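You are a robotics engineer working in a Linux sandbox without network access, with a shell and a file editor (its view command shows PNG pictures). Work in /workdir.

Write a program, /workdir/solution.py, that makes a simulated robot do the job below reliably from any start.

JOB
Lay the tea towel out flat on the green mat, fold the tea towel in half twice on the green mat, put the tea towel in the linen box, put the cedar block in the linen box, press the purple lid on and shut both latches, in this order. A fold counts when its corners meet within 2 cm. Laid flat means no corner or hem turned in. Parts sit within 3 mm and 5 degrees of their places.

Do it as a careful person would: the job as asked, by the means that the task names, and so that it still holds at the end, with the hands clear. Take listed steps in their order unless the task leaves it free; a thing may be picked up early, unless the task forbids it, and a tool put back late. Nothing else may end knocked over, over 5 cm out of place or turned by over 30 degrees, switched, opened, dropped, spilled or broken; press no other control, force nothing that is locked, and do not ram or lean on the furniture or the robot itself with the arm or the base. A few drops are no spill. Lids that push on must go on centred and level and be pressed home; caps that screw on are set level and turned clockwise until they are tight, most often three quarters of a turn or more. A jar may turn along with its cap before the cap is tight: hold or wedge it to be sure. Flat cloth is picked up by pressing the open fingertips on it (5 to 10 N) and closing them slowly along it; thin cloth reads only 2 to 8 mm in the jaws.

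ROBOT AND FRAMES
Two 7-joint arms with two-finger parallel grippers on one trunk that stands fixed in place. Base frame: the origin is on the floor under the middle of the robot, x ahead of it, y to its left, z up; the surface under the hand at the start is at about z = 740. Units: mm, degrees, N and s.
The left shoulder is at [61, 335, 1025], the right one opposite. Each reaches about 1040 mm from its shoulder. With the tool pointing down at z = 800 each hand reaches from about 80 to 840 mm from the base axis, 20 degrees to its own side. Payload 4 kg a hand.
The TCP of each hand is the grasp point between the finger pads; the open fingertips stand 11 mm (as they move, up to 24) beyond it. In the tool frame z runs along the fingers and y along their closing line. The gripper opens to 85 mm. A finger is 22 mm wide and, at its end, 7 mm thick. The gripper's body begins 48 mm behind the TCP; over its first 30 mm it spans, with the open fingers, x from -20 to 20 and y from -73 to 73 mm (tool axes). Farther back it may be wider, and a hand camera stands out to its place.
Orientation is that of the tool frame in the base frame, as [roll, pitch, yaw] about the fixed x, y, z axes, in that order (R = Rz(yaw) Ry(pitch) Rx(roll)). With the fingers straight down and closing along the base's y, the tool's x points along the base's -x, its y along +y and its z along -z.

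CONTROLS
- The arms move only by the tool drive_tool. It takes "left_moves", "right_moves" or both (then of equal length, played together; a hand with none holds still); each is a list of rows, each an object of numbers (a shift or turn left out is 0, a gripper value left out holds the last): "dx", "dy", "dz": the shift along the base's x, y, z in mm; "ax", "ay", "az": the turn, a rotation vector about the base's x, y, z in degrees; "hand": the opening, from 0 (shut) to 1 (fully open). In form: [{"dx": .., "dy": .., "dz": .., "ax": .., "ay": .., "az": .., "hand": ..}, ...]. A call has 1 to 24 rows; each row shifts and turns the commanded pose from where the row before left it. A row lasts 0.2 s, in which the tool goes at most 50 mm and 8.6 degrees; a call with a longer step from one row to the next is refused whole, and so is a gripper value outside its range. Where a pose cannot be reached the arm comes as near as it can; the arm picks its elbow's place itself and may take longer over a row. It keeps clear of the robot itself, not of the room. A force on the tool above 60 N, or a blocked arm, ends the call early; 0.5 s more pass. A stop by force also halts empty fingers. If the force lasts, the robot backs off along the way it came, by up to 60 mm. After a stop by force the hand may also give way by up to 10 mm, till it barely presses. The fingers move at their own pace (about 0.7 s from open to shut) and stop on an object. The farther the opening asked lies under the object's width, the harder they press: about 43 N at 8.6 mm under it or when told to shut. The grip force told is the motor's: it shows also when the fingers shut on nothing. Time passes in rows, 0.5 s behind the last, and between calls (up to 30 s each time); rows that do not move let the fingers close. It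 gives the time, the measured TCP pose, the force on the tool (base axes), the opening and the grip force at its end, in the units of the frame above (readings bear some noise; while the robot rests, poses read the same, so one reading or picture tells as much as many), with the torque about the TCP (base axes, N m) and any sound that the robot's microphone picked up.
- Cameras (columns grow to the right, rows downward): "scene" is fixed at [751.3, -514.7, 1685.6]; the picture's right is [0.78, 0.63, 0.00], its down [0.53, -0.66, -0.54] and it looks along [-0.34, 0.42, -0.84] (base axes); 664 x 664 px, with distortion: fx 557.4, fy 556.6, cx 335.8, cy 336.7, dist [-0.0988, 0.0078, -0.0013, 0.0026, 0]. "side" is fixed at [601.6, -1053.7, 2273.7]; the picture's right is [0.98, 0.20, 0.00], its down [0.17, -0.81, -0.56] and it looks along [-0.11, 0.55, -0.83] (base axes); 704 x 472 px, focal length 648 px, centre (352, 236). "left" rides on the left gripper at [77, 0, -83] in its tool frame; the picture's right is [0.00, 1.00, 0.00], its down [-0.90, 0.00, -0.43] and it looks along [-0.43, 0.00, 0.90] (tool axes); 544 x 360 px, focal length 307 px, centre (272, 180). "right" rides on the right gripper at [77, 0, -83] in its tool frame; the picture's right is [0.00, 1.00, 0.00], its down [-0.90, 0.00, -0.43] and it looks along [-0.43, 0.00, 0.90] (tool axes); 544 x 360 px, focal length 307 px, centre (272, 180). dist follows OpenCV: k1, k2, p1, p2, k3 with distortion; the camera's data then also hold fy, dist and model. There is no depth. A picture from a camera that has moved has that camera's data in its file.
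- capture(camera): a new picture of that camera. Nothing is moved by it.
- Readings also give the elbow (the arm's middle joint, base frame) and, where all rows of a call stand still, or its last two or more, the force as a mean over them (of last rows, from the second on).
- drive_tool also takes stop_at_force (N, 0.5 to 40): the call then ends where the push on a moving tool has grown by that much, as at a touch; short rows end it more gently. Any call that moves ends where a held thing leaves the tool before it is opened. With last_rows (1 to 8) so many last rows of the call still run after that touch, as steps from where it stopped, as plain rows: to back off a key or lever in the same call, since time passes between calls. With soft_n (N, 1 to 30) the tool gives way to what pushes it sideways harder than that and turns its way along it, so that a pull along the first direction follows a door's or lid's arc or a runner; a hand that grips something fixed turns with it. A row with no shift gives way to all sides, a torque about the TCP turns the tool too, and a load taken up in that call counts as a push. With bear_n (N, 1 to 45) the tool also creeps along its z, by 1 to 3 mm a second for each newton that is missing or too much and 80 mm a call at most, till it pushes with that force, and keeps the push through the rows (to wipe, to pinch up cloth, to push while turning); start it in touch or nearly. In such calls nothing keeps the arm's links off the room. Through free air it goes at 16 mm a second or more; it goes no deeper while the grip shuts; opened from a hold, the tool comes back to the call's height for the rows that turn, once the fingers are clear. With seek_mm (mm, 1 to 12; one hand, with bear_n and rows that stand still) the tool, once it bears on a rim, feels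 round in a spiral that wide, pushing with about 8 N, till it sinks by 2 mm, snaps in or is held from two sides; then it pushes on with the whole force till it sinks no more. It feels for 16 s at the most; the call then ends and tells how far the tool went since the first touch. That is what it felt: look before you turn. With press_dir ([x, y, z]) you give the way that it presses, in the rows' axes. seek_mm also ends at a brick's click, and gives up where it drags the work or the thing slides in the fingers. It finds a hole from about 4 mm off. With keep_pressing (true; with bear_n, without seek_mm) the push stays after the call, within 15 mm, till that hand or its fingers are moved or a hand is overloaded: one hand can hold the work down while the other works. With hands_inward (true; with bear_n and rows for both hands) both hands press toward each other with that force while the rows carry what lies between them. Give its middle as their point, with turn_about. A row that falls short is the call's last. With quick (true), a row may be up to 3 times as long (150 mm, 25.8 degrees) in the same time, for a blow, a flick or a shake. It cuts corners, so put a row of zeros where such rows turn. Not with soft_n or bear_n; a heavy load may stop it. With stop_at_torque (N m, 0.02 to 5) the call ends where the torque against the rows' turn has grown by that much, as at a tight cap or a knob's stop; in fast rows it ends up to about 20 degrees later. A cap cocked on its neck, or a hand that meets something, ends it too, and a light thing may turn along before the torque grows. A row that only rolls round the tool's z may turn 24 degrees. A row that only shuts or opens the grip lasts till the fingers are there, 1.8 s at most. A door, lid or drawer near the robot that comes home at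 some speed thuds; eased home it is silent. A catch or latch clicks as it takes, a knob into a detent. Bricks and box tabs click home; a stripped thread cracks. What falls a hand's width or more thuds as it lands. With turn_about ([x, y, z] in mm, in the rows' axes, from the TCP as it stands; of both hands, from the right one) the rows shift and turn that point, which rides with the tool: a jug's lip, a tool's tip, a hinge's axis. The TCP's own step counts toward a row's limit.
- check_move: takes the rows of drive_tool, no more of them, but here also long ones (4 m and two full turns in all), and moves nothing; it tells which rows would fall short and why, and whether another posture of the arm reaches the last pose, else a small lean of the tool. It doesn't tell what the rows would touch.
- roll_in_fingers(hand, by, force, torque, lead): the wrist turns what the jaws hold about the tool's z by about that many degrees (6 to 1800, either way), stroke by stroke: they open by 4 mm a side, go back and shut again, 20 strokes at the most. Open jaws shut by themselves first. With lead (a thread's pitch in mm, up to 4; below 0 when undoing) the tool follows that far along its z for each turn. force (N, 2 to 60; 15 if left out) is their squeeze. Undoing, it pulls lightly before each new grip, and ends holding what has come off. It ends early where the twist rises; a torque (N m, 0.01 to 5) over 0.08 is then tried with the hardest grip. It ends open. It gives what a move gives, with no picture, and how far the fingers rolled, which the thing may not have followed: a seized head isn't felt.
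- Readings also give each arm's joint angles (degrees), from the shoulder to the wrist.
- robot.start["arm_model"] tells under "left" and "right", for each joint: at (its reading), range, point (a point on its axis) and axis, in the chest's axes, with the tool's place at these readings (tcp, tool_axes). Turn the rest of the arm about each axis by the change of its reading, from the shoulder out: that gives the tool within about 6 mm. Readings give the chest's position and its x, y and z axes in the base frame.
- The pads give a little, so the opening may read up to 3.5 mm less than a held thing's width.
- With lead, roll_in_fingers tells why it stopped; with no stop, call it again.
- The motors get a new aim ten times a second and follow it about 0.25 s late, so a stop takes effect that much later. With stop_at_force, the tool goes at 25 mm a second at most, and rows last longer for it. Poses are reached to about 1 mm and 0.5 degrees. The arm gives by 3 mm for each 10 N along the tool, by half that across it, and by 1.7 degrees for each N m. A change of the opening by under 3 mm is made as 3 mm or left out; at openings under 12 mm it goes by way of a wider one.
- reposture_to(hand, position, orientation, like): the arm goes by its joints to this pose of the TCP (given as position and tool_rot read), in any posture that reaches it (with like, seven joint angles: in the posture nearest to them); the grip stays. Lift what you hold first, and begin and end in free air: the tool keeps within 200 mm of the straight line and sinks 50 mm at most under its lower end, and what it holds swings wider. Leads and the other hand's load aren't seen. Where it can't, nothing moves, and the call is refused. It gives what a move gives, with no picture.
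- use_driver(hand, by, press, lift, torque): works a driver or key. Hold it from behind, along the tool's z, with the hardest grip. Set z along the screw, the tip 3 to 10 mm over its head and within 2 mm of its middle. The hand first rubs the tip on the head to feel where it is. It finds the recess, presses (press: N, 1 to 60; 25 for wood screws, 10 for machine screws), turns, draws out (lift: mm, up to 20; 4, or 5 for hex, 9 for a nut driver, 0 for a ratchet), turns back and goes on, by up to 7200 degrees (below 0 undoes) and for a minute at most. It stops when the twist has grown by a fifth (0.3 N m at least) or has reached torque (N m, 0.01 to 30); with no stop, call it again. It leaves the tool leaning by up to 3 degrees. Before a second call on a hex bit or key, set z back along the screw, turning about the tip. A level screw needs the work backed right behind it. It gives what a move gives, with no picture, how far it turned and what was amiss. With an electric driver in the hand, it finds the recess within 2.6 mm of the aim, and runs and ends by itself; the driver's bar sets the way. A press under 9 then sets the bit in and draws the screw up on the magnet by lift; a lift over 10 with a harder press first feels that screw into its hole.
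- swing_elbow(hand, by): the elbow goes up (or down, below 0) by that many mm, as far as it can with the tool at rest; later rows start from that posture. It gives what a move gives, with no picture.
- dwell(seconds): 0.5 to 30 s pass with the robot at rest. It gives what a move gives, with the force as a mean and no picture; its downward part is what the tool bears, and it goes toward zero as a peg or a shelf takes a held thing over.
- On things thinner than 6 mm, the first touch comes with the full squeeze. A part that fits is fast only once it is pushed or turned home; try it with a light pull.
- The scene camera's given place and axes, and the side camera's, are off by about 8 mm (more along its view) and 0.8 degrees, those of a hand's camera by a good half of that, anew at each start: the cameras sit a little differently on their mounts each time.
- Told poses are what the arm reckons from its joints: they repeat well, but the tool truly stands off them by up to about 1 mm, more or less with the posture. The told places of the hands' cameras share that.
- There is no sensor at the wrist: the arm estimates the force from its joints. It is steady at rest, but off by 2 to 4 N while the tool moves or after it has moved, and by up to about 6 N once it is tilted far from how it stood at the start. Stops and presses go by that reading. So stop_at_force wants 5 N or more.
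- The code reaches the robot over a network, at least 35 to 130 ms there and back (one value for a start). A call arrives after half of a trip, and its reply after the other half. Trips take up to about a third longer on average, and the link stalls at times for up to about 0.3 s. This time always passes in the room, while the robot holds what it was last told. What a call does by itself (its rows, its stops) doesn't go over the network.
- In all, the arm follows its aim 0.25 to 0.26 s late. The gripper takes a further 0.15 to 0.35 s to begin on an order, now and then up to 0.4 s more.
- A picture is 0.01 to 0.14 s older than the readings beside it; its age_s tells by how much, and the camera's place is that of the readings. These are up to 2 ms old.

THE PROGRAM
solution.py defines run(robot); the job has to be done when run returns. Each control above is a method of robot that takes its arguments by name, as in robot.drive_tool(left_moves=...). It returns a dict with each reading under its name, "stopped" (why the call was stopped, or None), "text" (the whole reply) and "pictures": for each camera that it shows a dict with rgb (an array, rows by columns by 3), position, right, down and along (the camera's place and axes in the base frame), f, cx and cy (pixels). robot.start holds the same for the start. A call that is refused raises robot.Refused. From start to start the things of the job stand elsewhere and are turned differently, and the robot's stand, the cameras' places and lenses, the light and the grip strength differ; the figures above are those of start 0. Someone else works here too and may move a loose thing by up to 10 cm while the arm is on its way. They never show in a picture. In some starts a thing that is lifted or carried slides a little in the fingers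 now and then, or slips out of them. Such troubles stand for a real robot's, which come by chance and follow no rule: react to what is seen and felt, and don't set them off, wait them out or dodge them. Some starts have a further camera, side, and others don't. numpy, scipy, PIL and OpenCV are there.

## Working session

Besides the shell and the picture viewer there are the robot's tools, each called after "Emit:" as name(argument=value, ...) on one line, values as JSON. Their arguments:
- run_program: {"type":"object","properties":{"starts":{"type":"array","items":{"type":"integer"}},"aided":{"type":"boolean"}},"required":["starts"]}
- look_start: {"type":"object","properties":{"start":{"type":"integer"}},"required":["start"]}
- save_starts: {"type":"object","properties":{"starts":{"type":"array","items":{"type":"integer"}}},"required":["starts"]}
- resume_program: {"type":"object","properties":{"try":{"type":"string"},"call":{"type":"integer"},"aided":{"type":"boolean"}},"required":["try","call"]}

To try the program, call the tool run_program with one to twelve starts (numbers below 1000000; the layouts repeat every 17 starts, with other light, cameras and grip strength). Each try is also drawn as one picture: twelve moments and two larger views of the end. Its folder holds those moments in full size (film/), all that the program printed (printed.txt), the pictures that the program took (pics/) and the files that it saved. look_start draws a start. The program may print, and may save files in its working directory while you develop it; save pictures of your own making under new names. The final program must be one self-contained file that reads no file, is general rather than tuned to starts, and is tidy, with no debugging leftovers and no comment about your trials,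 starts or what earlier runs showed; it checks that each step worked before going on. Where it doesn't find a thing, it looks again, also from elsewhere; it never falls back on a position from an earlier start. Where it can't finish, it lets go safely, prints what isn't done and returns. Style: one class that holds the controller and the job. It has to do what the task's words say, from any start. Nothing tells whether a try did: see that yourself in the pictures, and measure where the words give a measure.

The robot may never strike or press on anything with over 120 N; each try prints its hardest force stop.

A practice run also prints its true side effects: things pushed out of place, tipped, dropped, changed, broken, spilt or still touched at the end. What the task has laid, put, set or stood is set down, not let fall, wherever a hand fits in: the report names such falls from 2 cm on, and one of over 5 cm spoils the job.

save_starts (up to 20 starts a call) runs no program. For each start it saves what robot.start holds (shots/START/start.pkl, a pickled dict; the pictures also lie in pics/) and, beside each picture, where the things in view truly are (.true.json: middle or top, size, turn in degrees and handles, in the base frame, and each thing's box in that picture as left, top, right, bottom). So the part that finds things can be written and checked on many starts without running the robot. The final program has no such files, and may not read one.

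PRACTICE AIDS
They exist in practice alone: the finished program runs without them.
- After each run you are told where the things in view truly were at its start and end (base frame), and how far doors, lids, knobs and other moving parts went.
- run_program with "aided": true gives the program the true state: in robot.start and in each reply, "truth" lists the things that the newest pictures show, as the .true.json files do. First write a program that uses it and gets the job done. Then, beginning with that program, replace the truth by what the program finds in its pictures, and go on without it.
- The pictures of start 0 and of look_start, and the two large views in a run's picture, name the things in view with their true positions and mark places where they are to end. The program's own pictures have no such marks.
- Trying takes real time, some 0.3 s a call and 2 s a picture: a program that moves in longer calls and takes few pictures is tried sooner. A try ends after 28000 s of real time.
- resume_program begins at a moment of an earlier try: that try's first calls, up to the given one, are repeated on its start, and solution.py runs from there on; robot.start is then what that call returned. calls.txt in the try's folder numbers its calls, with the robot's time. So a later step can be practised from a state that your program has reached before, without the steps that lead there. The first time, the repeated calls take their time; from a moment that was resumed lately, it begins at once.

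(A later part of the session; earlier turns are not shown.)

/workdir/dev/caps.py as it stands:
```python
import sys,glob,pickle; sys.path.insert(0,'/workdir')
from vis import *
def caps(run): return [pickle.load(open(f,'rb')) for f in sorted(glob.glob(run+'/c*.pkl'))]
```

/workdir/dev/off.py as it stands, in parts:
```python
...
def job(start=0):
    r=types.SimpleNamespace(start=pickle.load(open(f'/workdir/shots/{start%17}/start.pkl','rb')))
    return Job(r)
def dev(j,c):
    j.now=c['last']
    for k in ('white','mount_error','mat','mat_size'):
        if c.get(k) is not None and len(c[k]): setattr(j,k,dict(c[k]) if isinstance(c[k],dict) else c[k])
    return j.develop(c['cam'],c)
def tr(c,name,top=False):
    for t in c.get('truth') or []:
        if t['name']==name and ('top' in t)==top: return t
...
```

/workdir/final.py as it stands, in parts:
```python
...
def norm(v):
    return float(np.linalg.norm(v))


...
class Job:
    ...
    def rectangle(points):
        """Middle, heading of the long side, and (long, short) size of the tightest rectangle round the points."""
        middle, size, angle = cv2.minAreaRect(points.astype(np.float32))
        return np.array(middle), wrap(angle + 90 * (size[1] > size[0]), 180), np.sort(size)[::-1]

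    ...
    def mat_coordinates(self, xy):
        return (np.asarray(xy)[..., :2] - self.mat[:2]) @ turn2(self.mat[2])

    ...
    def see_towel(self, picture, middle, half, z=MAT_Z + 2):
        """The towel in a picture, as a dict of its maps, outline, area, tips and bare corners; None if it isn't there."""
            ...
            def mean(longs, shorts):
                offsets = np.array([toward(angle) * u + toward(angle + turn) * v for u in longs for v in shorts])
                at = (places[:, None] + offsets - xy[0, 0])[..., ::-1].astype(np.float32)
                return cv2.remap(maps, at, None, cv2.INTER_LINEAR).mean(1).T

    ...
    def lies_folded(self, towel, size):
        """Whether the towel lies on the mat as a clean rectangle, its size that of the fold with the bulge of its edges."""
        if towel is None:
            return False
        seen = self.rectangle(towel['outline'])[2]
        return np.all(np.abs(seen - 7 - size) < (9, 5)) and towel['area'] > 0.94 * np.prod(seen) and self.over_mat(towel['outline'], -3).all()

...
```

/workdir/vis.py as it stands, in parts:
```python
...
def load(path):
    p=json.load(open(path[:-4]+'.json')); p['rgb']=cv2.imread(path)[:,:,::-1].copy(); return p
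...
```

```bash
cd /workdir; cut -c1-200 runs/076_start120/log.txt; cat dev/t_cov.py; python3 dev/t_cov.py 069 070 071 072
```

```text
[230s 0r] resumed 072_start120:31
[234s 17r] end L [349,64,782,90,0,0] z=782.0 F=[2.2,6.6,6.5] w=3.1 g=13 j=[23,38,-26,115,30,32,19] R [346,-85,781,-270,0,0] z=780.8 F=[-3.2,-9.2,6.5] w=4.8 g=26 j=[65,38,35,120,-40,33,-91] 
[234s 19r] cap 1 scene end [[305,70,745],[307,71,744],[350,64,758],[348,67,792]] 0.2 792.0
[239s 37r] cap 2 scene risen [[305,72,745],[307,71,744],[321,63,765],[301,70,745]] 0.3 766.0
[244s 47r] pressed L [338,64,770,90,0,0] z=769.6 F=[3.7,6.4,3.4] w=48.3 g=0 j=[26,39,-24,117,31,29,17] R [335,-86,769,-271,0,0] z=768.7 F=[-3.2,-8.2,4.3] w=49.0 g=1 j=[65,38,33,122,-42,30,-90] 
[244s 49r] cap 3 scene pat [[305,72,745],[307,71,744],[306,65,747],[300,70,745]] 0.3 759.0
[246s 59r] cap 4 scene arched [[306,72,745],[307,71,744],[317,64,747],[300,70,746]] 0.2 762.0
[248s 63r] NOTE stopped in row 3 (right hand): the held thing left the tool; the commanded pose is now the measured one
[248s 65r] cap 5 scene after [[305,72,745],[307,71,744],[314,67,752],[301,70,745]] 0.3 761.0
[248s 65r] RES2 [2.4, 15.1, 4.5, 11.4, 15.1]
[251s 69r] cap 6 left look_at_mat [[305,72,745],[307,71,744],[314,67,752],[301,70,745]] 0.3 761.0
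[251s 69r] CHECK [204.2, 142.9] 97.6
[251s 69r] True
import sys,glob,re,ast,numpy as np
cap=lambda l: np.array(ast.literal_eval(re.search(r'\[\[.*\]\]',l).group(0)))
for run in sys.argv[1:]:
  for d in sorted(glob.glob(f'runs/{run}_start*'),key=lambda d:int(d.split('start')[1])):
    L=open(d+'/log.txt').read().split('\n'); ks=[k for k,l in enumerate(L) if '] swept L' in l and re.search(r'R \[\d+,-?\d+,\d+,-1[78]\d,-[23]\d',l)]
    for k in ks[:1] if run<'066' else ks:
        seg=L[k:k+9]; sw=ast.literal_eval(re.search(r'L (\[[^]]*\])',L[k]).group(1)); w=re.findall(r'w=([\d.]+) g=(\d+)',L[k])
        c0=cap([l for l in L[:k] if re.search(r'cap .*\[\[',l)][-1]); c=[cap(l) for l in seg if 'layer_left' in l][:1]
        if not c: print(run,d.split('start')[1],'no look',w); continue
        o=np.argsort(c0[:,2]); r3=[x for x in L[k:k+25] if 'RES3' in x]; r3=max(ast.literal_eval(r3[0][r3[0].index('[',3):])) if r3 else 0
        print(run,d.split('start')[1].rjust(3),'padx-corner',(sw[0]-c0[o,0]).tolist(),'y',(c0[o,1]-sw[1]-25).tolist(),'lifted z',(c[0][o,2]-744).tolist(),'dx',(c[0][o,0]-c0[o,0]).tolist(),'w',*[a for a,b in w],'cov',*[l.split()[-1] for l in seg if 'covered' in l],'box',round(r3))
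069  83 padx-corner [12, 13, 19, 13] y [18, 20, 19, 18] lifted z [49, 57, 67, 68] dx [1, -1, 1, -2] w 13.6 8.4 cov 8 228 box 13
069  84 padx-corner [8, 17, 11, 21] y [24, 21, 26, 18] lifted z [9, 62, 61, 94] dx [36, 5, 4, 17] w 6.5 8.7 cov 1018 428 box 0
069  85 padx-corner [8, 15, 23, 8] y [16, 14, 17, 16] lifted z [53, 56, 60, 68] dx [0, -1, 0, 0] w 11.6 12.7 cov 0 292 box 18
069  86 padx-corner [10, 11, 21, 23] y [21, 23, 19, 13] lifted z [54, 58, 64, 78] dx [1, 0, 2, 7] w 8.5 9.2 cov 2 232 box 12
069  87 padx-corner [12, 13, 19, 19] y [17, 20, 15, 16] lifted z [44, 61, 63, 65] dx [19, -2, -2, 3] w 9.9 8.4 cov 1 228 box 47
069  88 padx-corner [17, 15, 14, 20] y [19, 20, 17, 19] lifted z [51, 55, 63, 62] dx [4, 0, -2, -3] w 8.4 2.0 cov 0 345 box 16
069  89 padx-corner [4, 7, 14, 17] y [22, 20, 23, 17] lifted z [52, 53, 63, 71] dx [8, -1, -2, 7] w 7.4 10.5 cov 31 442 box 15
069  91 padx-corner [20, 21, 22, 16] y [14, 12, 18, 21] lifted z [52, 57, 67, 74] dx [-2, -2, -5, -6] w 7.7 2.4 cov 0 72 box 22
069  92 padx-corner [9, 9, 15, 23] y [19, 19, 19, 10] lifted z [51, 57, 60, 67] dx [7, 0, 1, 14] w 7.6 7.6 cov 0 322 box 15
069  93 padx-corner [17, 16, 22, 21] y [21, 20, 17, 17] lifted z [53, 57, 63, 65] dx [5, -3, -4, -2] w 8.3 8.3 cov 0 153 box 16
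069  94 padx-corner [16, 19, 19, 13] y [19, 20, 14, 15] lifted z [49, 59, 64, 67] dx [2, 1, -2, -3] w 11.5 7.9 cov 697 box 0
070  97 padx-corner [25, 23, 31, 16] y [20, 21, 12, 15] lifted z [56, 58, 66, 66] dx [3, -3, 0, -3] w 10.4 3.6 cov 4 417 box 19
070  99 padx-corner [11, 34, 3, 22] y [15, 15, 20, 16] lifted z [59, 73, 68, 76] dx [0, 2, 2, 6] w 7.9 13.5 cov 21 192 box 35
070 102 padx-corner [18, 19, 24, 24] y [25, 25, 16, 16] lifted z [42, 67, 66, 70] dx [17, 5, 5, 8] w 7.2 9.2 cov 3 370 box 23
070 103 padx-corner [26, 25, 29, 24] y [19, 21, 22, 18] lifted z [41, 56, 61, 67] dx [10, -7, -6, -4] w 7.5 12.5 cov 2 408 box 11
070 105 padx-corner [26, 27, 31, 25] y [19, 21, 15, 17] lifted z [55, 63, 70, 73] dx [-1, -1, 1, 0] w 8.1 7.8 cov 0 515 box 0
070 106 padx-corner [25, 29, 7, 22] y [17, 17, 19, 15] lifted z [51, 58, 71, 65] dx [-1, -2, -8, -3] w 10.4 13.2 cov 8 509 box 0
071 107 padx-corner [22, 26, 31, 19] y [18, 19, 13, 15] lifted z [54, 57, 66, 69] dx [2, -2, 1, -6] w 7.6 3.2 cov 3 87 box 13
071 108 padx-corner [20, 20, 20, 18] y [19, 17, 19, 16] lifted z [49, 56, 61, 63] dx [3, 0, 0, 2] w 10.8 7.6 cov 2 88 box 10
071 110 padx-corner [24, 21, 20, 26] y [16, 20, 15, 11] lifted z [52, 57, 65, 65] dx [2, -3, -2, -2] w 9.0 6.2 cov 2 88 box 8
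071 111 padx-corner [14, 18, 20, 19] y [15, 14, 15, 15] lifted z [50, 56, 66, 69] dx [-2, -4, -4, -1] w 7.3 7.3 cov 5 79 box 9
071 112 padx-corner [22, 25, 17, 23] y [18, 17, 15, 18] lifted z [51, 59, 74, 67] dx [2, 0, 0, -1] w 10.1 7.2 cov 3 73 box 10
071 114 padx-corner [11, -5, 28, 18] y [25, 0, 14, 13] lifted z [57, 68, 85, 89] dx [-2, 4, 0, 4] w 6.4 8.7 cov 7 87 box 48
071 116 padx-corner [22, 22, 24, 18] y [21, 23, 19, 14] lifted z [50, 55, 58, 68] dx [2, -5, -9, -9] w 8.4 7.6 cov 2 88 box 15
071 117 padx-corner [13, 13, 5, 18] y [17, 17, 24, 15] lifted z [63, 50, 65, 73] dx [9, -1, -5, 12] w 14.1 13.3 cov 30 86 box 0
071 118 padx-corner [22, 24, 24, 11] y [17, 16, 18, 16] lifted z [58, 63, 68, 70] dx [-2, -1, -1, -8] w 11.3 5.1 cov 1 88 box 13
072 119 padx-corner [15, 13, 17, 13] y [16, 17, 16, 16] lifted z [50, 57, 66, 70] dx [0, -5, -8, -6] w 7.9 9.2 cov 0 73 box 12
072 120 padx-corner [16, 17, 21, 20] y [15, 19, 13, 14] lifted z [41, 54, 62, 90] dx [14, -3, -3, 9] w 6.8 10.9 cov 8 85 box 0
072 121 padx-corner [12, 12, 19, 18] y [17, 20, 11, 16] lifted z [22, 71, 81, 94] dx [30, 13, -1, 10] w 3.6 6.8 cov 40 67 box 0
072 123 padx-corner [14, 19, 23, 23] y [22, 22, 17, 17] lifted z [52, 62, 65, 91] dx [8, 3, 4, 15] w 5.9 11.5 cov 7 88 box 0
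072 124 padx-corner [12, 10, 22, 22] y [18, 21, 20, 22] lifted z [51, 57, 60, 66] dx [-1, -1, 5, 14] w 8.8 11.2 cov 0 88 box 13
072 126 padx-corner [7, 12, 15, 24] y [16, 15, 19, 12] lifted z [52, 57, 64, 91] dx [-2, -2, -2, 17] w 9.6 6.4 cov 0 87 box 19
072 127 padx-corner [19, 18, -42, -95] y [19, 20, 15, -20] lifted z [56, 67, 81, 73] dx [0, 2, 11, 3] w 8.3 13.1 cov 27 85 box 0
072 128 padx-corner [8, 12, 22, 21] y [18, 17, 14, 16] lifted z [50, 56, 65, 71] dx [3, -2, 0, 11] w 9.7 6.8 cov 8 87 box 0
072 128 padx-corner [4, 9, 19, 23] y [15, 22, 13, 9] lifted z [52, 55, 84, 80] dx [12, -2, -1, 6] w 8.9 5.7 cov 6 87 box 17
072 129 padx-corner [13, 17, 21, 12] y [15, 15, 15, 16] lifted z [56, 63, 73, 78] dx [-1, -3, 1, -2] w 10.8 8.8 cov 4 85 box 10
072 130 padx-corner [19, 19, 18, 23] y [14, 20, 23, 16] lifted z [45, 53, 69, 57] dx [14, -3, -3, -5] w 6.5 11.2 cov 43 84 box 0
072 130 padx-corner [11, 9, 18, 22] y [17, 20, 19, 20] lifted z [34, 53, 55, 70] dx [43, -1, 2, 23] w 6.0 4.0 cov 23 88 box 0
```

```bash
cd /workdir; cat dev/off.py | head -40; cat > dev/t_oh.py <<'E'
import sys,re,ast; sys.path.insert(0,'/workdir/dev')
from off import *
from multiprocessing import Pool
def near_end(j,t):
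    o=j.mat_coordinates(t['outline']); return o[o[:,1]>o[:,1].max()-35,0].min()
def one(d):
    L=open(d+'/log.txt').read().split('\n'); s=int(d.split('start')[1]); out=[]
    for k,l in enumerate(L):
        if 'STEP F2 True' in l:
            a=max(j for j in range(k) if 'CHECK [28' in L[j] or 'CHECK [27' in L[j])
            n0=int(re.search(r'cap (\d+)',[l for l in L[:a] if 'look_at_mat' in l][-1]).group(1)); n1=int(re.search(r'cap (\d+)',[l for l in L[k:] if 'look_at_mat' in l][0]).group(1))
            j=job(s); ts=[]; C=[]
            for n in (n0,n1):
                c=pickle.load(open(f'{d}/c{n:03d}.pkl','rb')); p=dev(j,c); ts.append(j.see_towel(p,j.mat[:2],(230,290))); C.append(np.array(tr(c,'tea towel')['own_corners']))
            near=np.argsort(C[0][:,0])[:2]; far=np.argsort(C[0][:,0])[2:]
            seen=j.rectangle(ts[1]['outline'])[2]; fill=100*ts[1]['area']/np.prod(seen); s0=j.rectangle(ts[0]['outline'])[2]
            j.say=lambda *a:0
            sp=np.linalg.norm(C[1][:,None]-C[1],axis=2).max(); sp2=np.linalg.norm(C[1][:,None,:2]-C[1][:,:2],axis=2).max()
            out.append((sp,f"{d[5:8]} {s:3d} c{n1:<3d} spread {sp:3.0f} flat {sp2:3.0f} ok {int(j.lies_folded(ts[1],np.array([196,137.5])))} size {seen[0]:.0f} {seen[1]:.0f} fill {fill:.1f} over {near_end(j,ts[0])-near_end(j,ts[1]):4.0f} true {C[1][near,0].min()-C[1][far,0].min():4.0f} f1 {np.linalg.norm(C[0][near[0]]-C[0][near[1]]):3.0f} {np.linalg.norm(C[0][far[0]]-C[0][far[1]]):3.0f} moved {np.abs(C[1][near]-C[0][near]).max():.0f}"))
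    return out
ds=[d for r in sys.argv[1:] for d in glob.glob(f'runs/{r}_start*')]
with Pool(8) as P:
    for r in sorted(sum(P.map(one,ds),[])): print(r[1])
E
sh -c 'cat src/[0-8]*.py > /dev/null'; time python3 dev/t_oh.py 069 070 071 072
```

```text
import sys,glob,pickle,types; sys.path.insert(0,'/workdir'); sys.path.insert(0,'/workdir/dev')
from vis import *
from caps import caps
src=''.join(open(f).read() for f in sorted(glob.glob('/workdir/src/*.py')))
ns={}; exec(compile(src,'sol','exec'),ns); globals().update({k:v for k,v in ns.items() if not k.startswith('__')})
def job(start=0):
    r=types.SimpleNamespace(start=pickle.load(open(f'/workdir/shots/{start%17}/start.pkl','rb')))
    return Job(r)
def dev(j,c):
    j.now=c['last']
    for k in ('white','mount_error','mat','mat_size'):
        if c.get(k) is not None and len(c[k]): setattr(j,k,dict(c[k]) if isinstance(c[k],dict) else c[k])
    return j.develop(c['cam'],c)
def tr(c,name,top=False):
    for t in c.get('truth') or []:
        if t['name']==name and ('top' in t)==top: return t
def draw(j,p,t,z,truth=None,xy=None,label=''):
    xy=t['xy'] if t else xy
    uv=j.project(p,np.dstack([xy,np.full(xy.shape[:2],z)])).reshape(xy.shape).astype(np.float32)
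    im=cv2.remap(p['rgb'],uv,None,cv2.INTER_LINEAR)
    o=xy[0,0]
    P=lambda q:(int(round(q[1]-o[1])),int(round(q[0]-o[0])))
    if t:
        for q,h in zip(t['outline'],t['hidden']): im[P(q)[::-1]]=(255,0,255) if h else (255,140,0)
        for k in t['tips']:
            if k['score']>.15:
                cv2.line(im,P(k['place']),P(k['place']+k['inward']*20),(255,0,0),1)
                cv2.putText(im,f"{k['score']:.1f}",P(k['place']-k['inward']*14+[4,-10]),0,.4,(255,255,0),1)
        for k in t.get('corners',[]):
            cv2.line(im,P(k['place']),P(k['place']+k['long']*45),(255,0,255),1); cv2.line(im,P(k['place']),P(k['place']+k['short']*22),(0,255,0),1)
            cv2.putText(im,f"{k['score']:.2f}",P(k['place']+(k['long']+k['short'])*14+[4,-10]),0,.4,(255,60,60),1)
    if truth:
        for i,q in enumerate(truth['own_corners']):
            cv2.circle(im,P(q),3,(0,255,255),1); cv2.putText(im,str(i),P(np.add(q[:2],[-3,3])),0,.4,(0,200,255),1)
    cv2.putText(im,label,(3,14),0,.5,(255,255,0),1)
    return im
070 105 c68  spread  11 flat   7 ok 1 size 204 143 fill 97.0 over   -0 true    4 f1   6  19 moved 5
072 130 c42  spread  12 flat   9 ok 1 size 207 146 fill 95.6 over   -0 true    4 f1   8   9 moved 6
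069  93 c32  spread  12 flat   7 ok 1 size 205 144 fill 98.1 over    2 true    5 f1   2   6 moved 3
071 111 c34  spread  13 flat   6 ok 1 size 210 144 fill 96.6 over    3 true    2 f1   5   5 moved 3
071 112 c34  spread  13 flat   8 ok 1 size 204 142 fill 98.6 over   -2 true   -2 f1   5   6 moved 2
072 124 c43  spread  13 flat  12 ok 1 size 205 144 fill 96.7 over    9 true   10 f1   3  16 moved 4
069  88 c32  spread  13 flat   6 ok 1 size 202 143 fill 98.6 over    3 true    3 f1   3  10 moved 2
072 130 c85  spread  14 flat  13 ok 1 size 206 147 fill 95.2 over   12 true   11 f1   5  10 moved 6
070 102 c33  spread  14 flat  11 ok 1 size 206 144 fill 97.3 over    3 true    5 f1   5  13 moved 3
072 125 c34  spread  14 flat   8 ok 0 size 206 143 fill 94.5 over    6 true    4 f1   4  15 moved 6
069  91 c36  spread  14 flat  10 ok 1 size 211 146 fill 96.2 over   -0 true    1 f1   6  15 moved 3
071 110 c33  spread  14 flat  10 ok 1 size 204 142 fill 97.7 over    1 true    2 f1   4   4 moved 4
069  85 c38  spread  15 flat  15 ok 1 size 207 147 fill 96.3 over    6 true    8 f1   5   5 moved 3
070 103 c33  spread  15 flat   6 ok 1 size 204 144 fill 97.6 over   -1 true    3 f1   4  13 moved 5
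070 105 c33  spread  16 flat  14 ok 1 size 210 145 fill 94.8 over    3 true    8 f1   7  10 moved 5
071 108 c37  spread  16 flat   4 ok 1 size 203 144 fill 98.2 over   -1 true    0 f1   3   8 moved 3
069  87 c41  spread  17 flat   8 ok 1 size 207 145 fill 96.9 over    7 true    6 f1   6   4 moved 1
069  94 c32  spread  17 flat   8 ok 1 size 202 143 fill 98.0 over    1 true    0 f1   4   2 moved 2
071 117 c54  spread  17 flat  16 ok 1 size 209 147 fill 95.3 over    5 true    5 f1   2   9 moved 2
069  83 c49  spread  17 flat   7 ok 1 size 204 144 fill 98.0 over    6 true    6 f1   4  10 moved 2
071 116 c34  spread  17 flat  10 ok 1 size 203 147 fill 97.5 over    4 true    2 f1   3   6 moved 3
072 129 c67  spread  17 flat   9 ok 1 size 208 146 fill 95.9 over    7 true    4 f1   5  14 moved 8
070 100 c65  spread  17 flat  17 ok 0 size 207 147 fill 94.2 over    5 true    3 f1  13   9 moved 3
072 121 c93  spread  18 flat  11 ok 1 size 205 144 fill 97.3 over    4 true    7 f1  10   7 moved 4
072 123 c31  spread  18 flat  10 ok 1 size 205 145 fill 96.9 over    3 true    4 f1   7   7 moved 4
072 120 c83  spread  18 flat   7 ok 1 size 204 143 fill 97.9 over    4 true    4 f1  13  12 moved 9
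072 129 c33  spread  19 flat  15 ok 0 size 206 150 fill 94.7 over   11 true   10 f1   4   5 moved 2
070  97 c33  spread  19 flat  15 ok 1 size 204 145 fill 96.5 over    2 true    6 f1   2   7 moved 3
072 119 c32  spread  19 flat   4 ok 1 size 206 146 fill 96.8 over    4 true    2 f1   3   5 moved 2
069  84 c43  spread  19 flat  14 ok 1 size 206 144 fill 96.2 over    6 true   10 f1   6  20 moved 3
071 107 c44  spread  19 flat  12 ok 1 size 203 147 fill 96.8 over    4 true    5 f1   5  10 moved 1
072 128 c33  spread  20 flat  15 ok 1 size 205 146 fill 95.6 over   13 true   10 f1   6   2 moved 3
069  86 c33  spread  20 flat  16 ok 1 size 205 144 fill 96.6 over    8 true   12 f1   4  12 moved 3
072 126 c32  spread  20 flat  17 ok 1 size 207 147 fill 95.1 over   10 true   12 f1   7   9 moved 3
069  89 c32  spread  20 flat  14 ok 1 size 207 148 fill 96.1 over   10 true   10 f1   4   8 moved 2
072 128 c66  spread  21 flat  20 ok 1 size 205 145 fill 96.8 over    9 true   14 f1  10  12 moved 5
071 118 c32  spread  23 flat  13 ok 1 size 204 143 fill 98.3 over   -3 true    0 f1   3   4 moved 3
069  92 c32  spread  23 flat  17 ok 1 size 206 141 fill 95.7 over    8 true   14 f1   4  24 moved 4
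070 106 c44  spread  23 flat  22 ok 1 size 205 144 fill 97.7 over   -3 true   -7 f1   6   6 moved 2
071 115 c34  spread  25 flat  23 ok 0 size 208 147 fill 92.5 over   17 true   20 f1   7   6 moved 3
072 121 c34  spread  27 flat  24 ok 0 size 209 144 fill 93.6 over   16 true   19 f1   6   7 moved 2
070  95 c34  spread  28 flat  26 ok 0 size 207 156 fill 91.9 over   21 true   25 f1   5  13 moved 3
071 113 c41  spread  28 flat  27 ok 0 size 207 132 fill 95.1 over   19 true  -13 f1   6  21 moved 8
070  99 c43  spread  31 flat  31 ok 0 size 205 151 fill 95.7 over   16 true   23 f1  14   4 moved 10
070  98 c39  spread  31 flat  29 ok 0 size 217 144 fill 90.4 over    7 true    6 f1   6   7 moved 20
072 120 c33  spread  33 flat  32 ok 0 size 204 131 fill 95.5 over   17 true   -6 f1   2  13 moved 14
071 114 c50  spread  36 flat  36 ok 1 size 206 146 fill 97.1 over   13 true   17 f1  29   8 moved 6
071 115 c68  spread  38 flat  38 ok 0 size 207 154 fill 88.6 over   28 true   33 f1   5   6 moved 1
071 117 c87  spread  38 flat  38 ok 0 size 210 149 fill 89.5 over   26 true   30 f1   6  14 moved 2
072 121 c58  spread  40 flat  38 ok 0 size 208 149 fill 91.0 over   24 true   31 f1   8   7 moved 1
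072 127 c82  spread  44 flat  44 ok 0 size 199 163 fill 83.6 over   19 true   30 f1   6  11 moved 11
072 125 c86  spread  46 flat  46 ok 0 size 203 149 fill 91.3 over   35 true   39 f1   6  10 moved 7
071 109 c45  spread  57 flat  57 ok 0 size 210 161 fill 81.2 over   42 true   50 f1   8  24 moved 3
070  96 c33  spread  72 flat  72 ok 0 size 207 140 fill 90.2 over   16 true   -1 f1   6  13 moved 3
072 122 c89  spread  76 flat  76 ok 0 size 203 153 fill 93.7 over   12 true    0 f1  18  17 moved 12
072 127 c45  spread 122 flat 120 ok 1 size 202 140 fill 98.8 over   -3 true  -61 f1   3   3 moved 3
real	0m28.990s
user	0m55.189s
sys	0m1.867s
```

```bash
cd /workdir; cat > /tmp/a.py <<'E'
import sys; sys.path.insert(0,'/workdir/dev')
from off import *
for d,n in (('runs/072_start125',34),('runs/070_start100',65)):
    j=job(int(d.split('start')[1])); c=pickle.load(open(f'{d}/c{n:03d}.pkl','rb')); p=dev(j,c); t=j.see_towel(p,j.mat[:2],(230,290))
    o=j.mat_coordinates(t['outline']); print(o.min(0),o.max(0),j.mat_size/2,j.rectangle(t['outline']),t['area'])
E
python3 /tmp/a.py; grep CHECK runs/072_start125/log.txt; python3 dev/t_z.py 072 400 4 125:29,34 127:41,45
```

```text
[-174.88095721 -139.06692973] [-1.06451029 83.83422785] [158.74691828 225.46985618] (array([301.00506592, -45.98065948]), 77.7352294921875, array([206.2691803 , 143.43251038])) 27959.0
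[-162.28978409 -122.93622419] [-11.77563939  87.40224971] [158.67794453 224.81175696] (array([304.74356079, -36.99960327]), 87.51044464111328, array([207.36930847, 146.68751526])) 28656.0
[268s 770r] CHECK [285.0, 203.0] 97.7
[303s 916r] CHECK [206.3, 143.4] 94.5
[565s 1718r] CHECK [285.0, 203.8] 98.5
[801s 2450r] CHECK [284.0, 204.0] 98.3
[835s 2562r] CHECK [203.0, 149.0] 91.3
```

View /workdir/v/a.png

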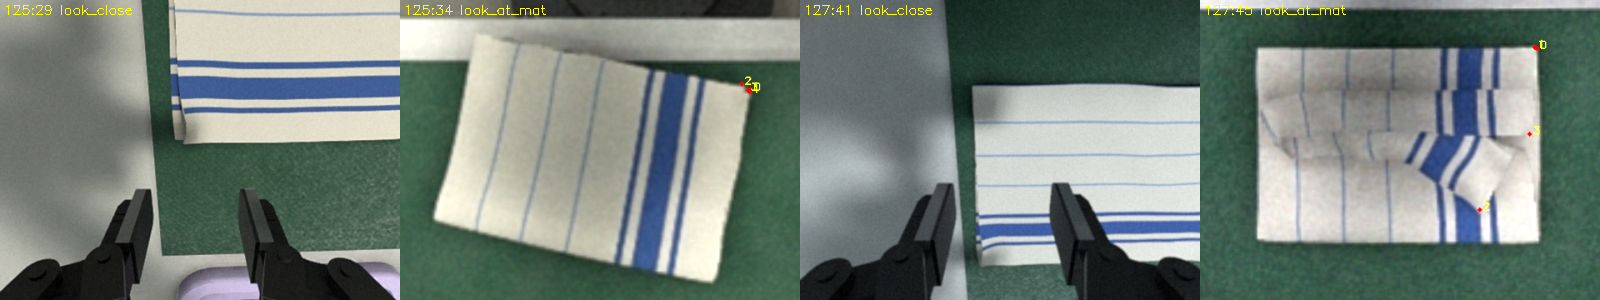

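```bash
cd /workdir; for s in 071_start111 071_start108 072_start119 072_start120 072_start130; do echo $s; grep -A9 "RES2" runs/$s/log.txt | grep "side\|swept\|look_close" | cut -c1-175 | sed 's/z=.*R \[/R [/' | head -5; done; python3 dev/t_z.py 072 500 3 120:83,85,86 119:32,34,35
```

```text
071_start111
[287s 820r] cap 36 left look_close [[252,59,745],[256,60,744],[251,60,756],[250,60,755]] 0.3 761.0
[287s 821r] side left [277.8, 68.7] [273.1, 64.5]
[287s 823r] cap 37 right look_close [[252,59,745],[256,60,744],[251,60,756],[250,60,755]] 0.3 761.0
[287s 823r] side right [379.1, 64.3] [369.6, 65.2]
[295s 853r] swept L [270,20,770,177,0,-6] R [380,23,771,-182,-31,-4] z=771.4 F=[-1.2,5.6,14.3] w=7.3 g=38 j=[44
071_start108
[310s 841r] cap 39 left look_close [[255,58,746],[255,60,744],[257,57,760],[255,60,752]] 0.3 760.0
[310s 841r] side left [278.1, 63.1] [276.1, 61.1]
[310s 842r] cap 40 right look_close [[255,58,746],[255,60,744],[257,57,760],[255,60,752]] 0.3 760.0
[310s 842r] side right [379.1, 63.1] [374.1, 63.6]
[322s 900r] swept L [275,16,770,180,0,-5] R [386,19,771,-180,-31,-5] z=770.8 F=[-2.1,4.3,10.8] w=7.6 g=13 j=[44
072_start119
[295s 908r] cap 34 left look_close [[257,62,745],[255,61,744],[257,61,763],[253,61,758]] 0.3 763.0
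[295s 908r] side left [276.9, 67.5] [274.3, 65.1]
[295s 910r] cap 35 right look_close [[257,62,745],[255,61,744],[257,61,763],[253,61,758]] 0.3 763.0
[295s 910r] side right [379.8, 64.0] [369.8, 63.8]
[303s 952r] swept L [270,20,770,178,0,-5] R [381,20,770,-182,-31,-4] z=770.5 F=[-0.2,5.1,11.9] w=9.2 g=25 j=[44,6
072_start120
[748s 2086r] cap 85 left look_close [[304,71,746],[305,67,744],[301,66,762],[300,65,746]] 0.3 762.0
[748s 2086r] side left [328.2, 74.3] [320.2, 73.3]
[748s 2087r] cap 86 right look_close [[304,71,746],[305,67,744],[301,66,762],[300,65,746]] 0.3 762.0
[748s 2088r] side right [428.2, 74.3] [417.7, 75.3]
[756s 2112r] swept L [321,27,770,180,1,-6] R [430,33,771,-180,-31,-5] z=771.4 F=[-3.2,7.2,14.0] w=10.9 g=42 j=[
072_start130
[333s 1003r] cap 44 left look_close [[356,74,745],[356,68,744],[357,77,752],[352,70,754]] 0.3 761.0
[333s 1003r] side left [378.8, 78.3] [377.2, 75.9]
[333s 1005r] cap 45 right look_close [[356,74,745],[356,68,744],[357,77,752],[352,70,754]] 0.3 761.0
[333s 1005r] side right [481.8, 73.0] [473.8, 72.9]
[343s 1042r] swept L [375,29,771,178,0,-6] R [484,29,771,-183,-31,-3] z=771.0 F=[-2.2,5.4,13.8] w=11.2 g=43 j=[
```

View /workdir/v/a.png

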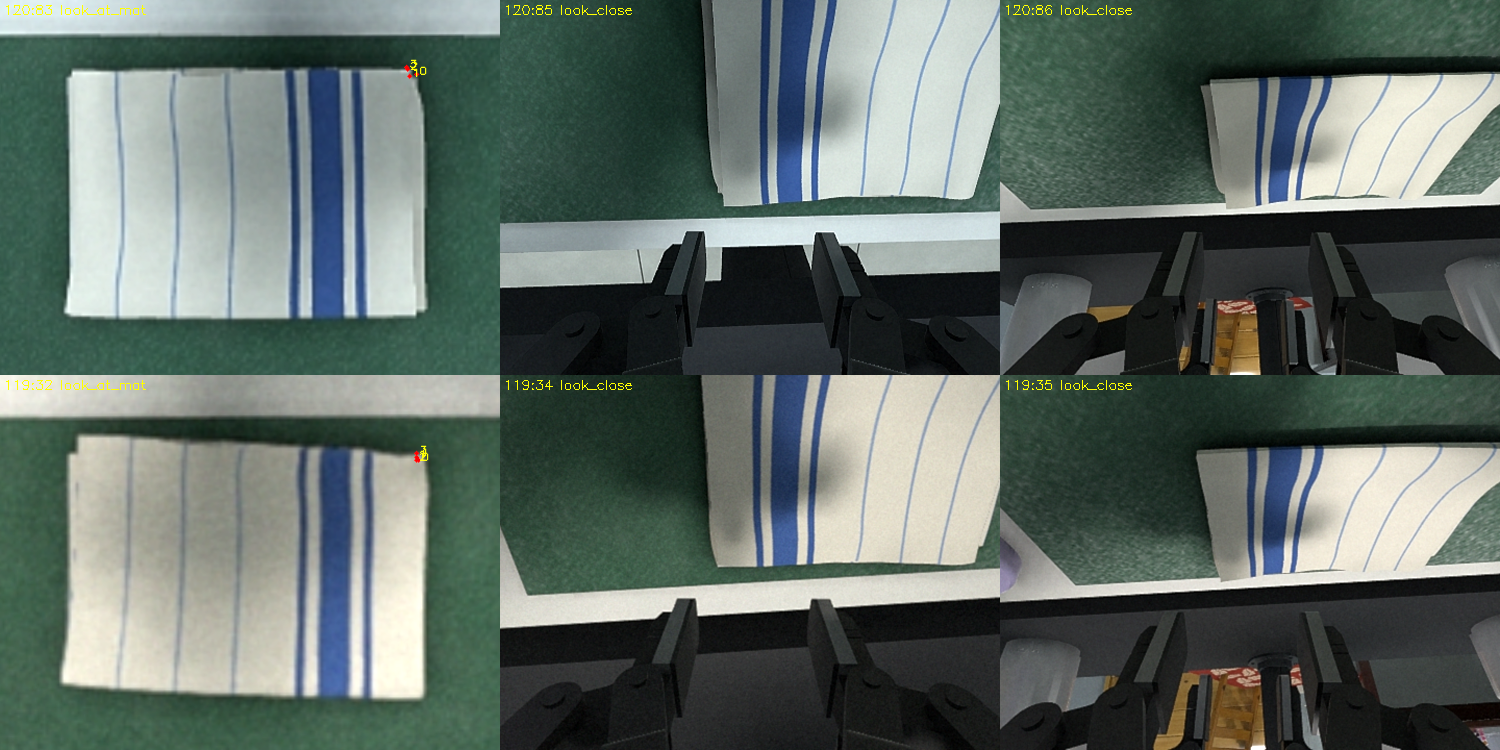

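```bash
cd /workdir; cat > /tmp/b.py <<'E'
import sys,glob,re,ast,numpy as np
cap=lambda l: np.array(ast.literal_eval(re.search(r'\[\[.*\]\]',l).group(0)))
A={2:[],4:[]}
for run in ('071','072'):
  for d in glob.glob(f'runs/{run}_start*'):
    L=open(d+'/log.txt').read().split('\n')
    for k,l in enumerate(L):
        if '] side left' in l and '] side right' in L[k+2]:
            c=cap(L[k-1]); a,b=[np.array(ast.literal_eval(x)) for x in re.findall(r'\[[-\d., ]+\]',l)]; e,f=[np.array(ast.literal_eval(x)) for x in re.findall(r'\[[-\d., ]+\]',L[k+2])]
            if np.ptp(c[:,0])>200:
                far=c[np.argsort(-c[:,0])[:2]]; bot=far[np.argmin(far[:,2])]
                A[2].append([bot[1]-a[1],bot[1]-b[1],bot[0]-a[0],bot[0]-b[0],*(f-e)])
            elif np.ptp(c[:,:2],axis=0).max()<25:
                bot=c[np.argmin(c[:,2]+0.01*c[:,0])]
                A[4].append([a[0]-bot[0],b[0]-bot[0],a[1]-bot[1],b[1]-bot[1],*(f-e),e[0]-bot[0]])
for k,v in A.items(): v=np.array(v); print(k,len(v),np.round(v.mean(0),1),np.round(v.std(0),1),v.min(0),v.max(0))
E
python3 /tmp/b.py
```

```text
2 36 [ 6.   5.8 -3.1 -0.6 -3.4  2.6] [3.3 3.4 4.3 3.2 1.9 1.8] [ -7.7  -9.2 -25.6 -17.6  -9.1  -0.5] [10.5 10.9  1.2  2.7  0.   9.4]
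4 19 [ 19.3  15.5   6.2   3.6  -6.4   0.5 121.2] [5.8 5.5 2.6 1.8 3.3 1.5 5.2] [  6.9   3.5   1.3  -0.3 -11.   -3.  109.6] [ 27.1  21.2  10.3   7.9  -0.5   4.2 126.3]
```

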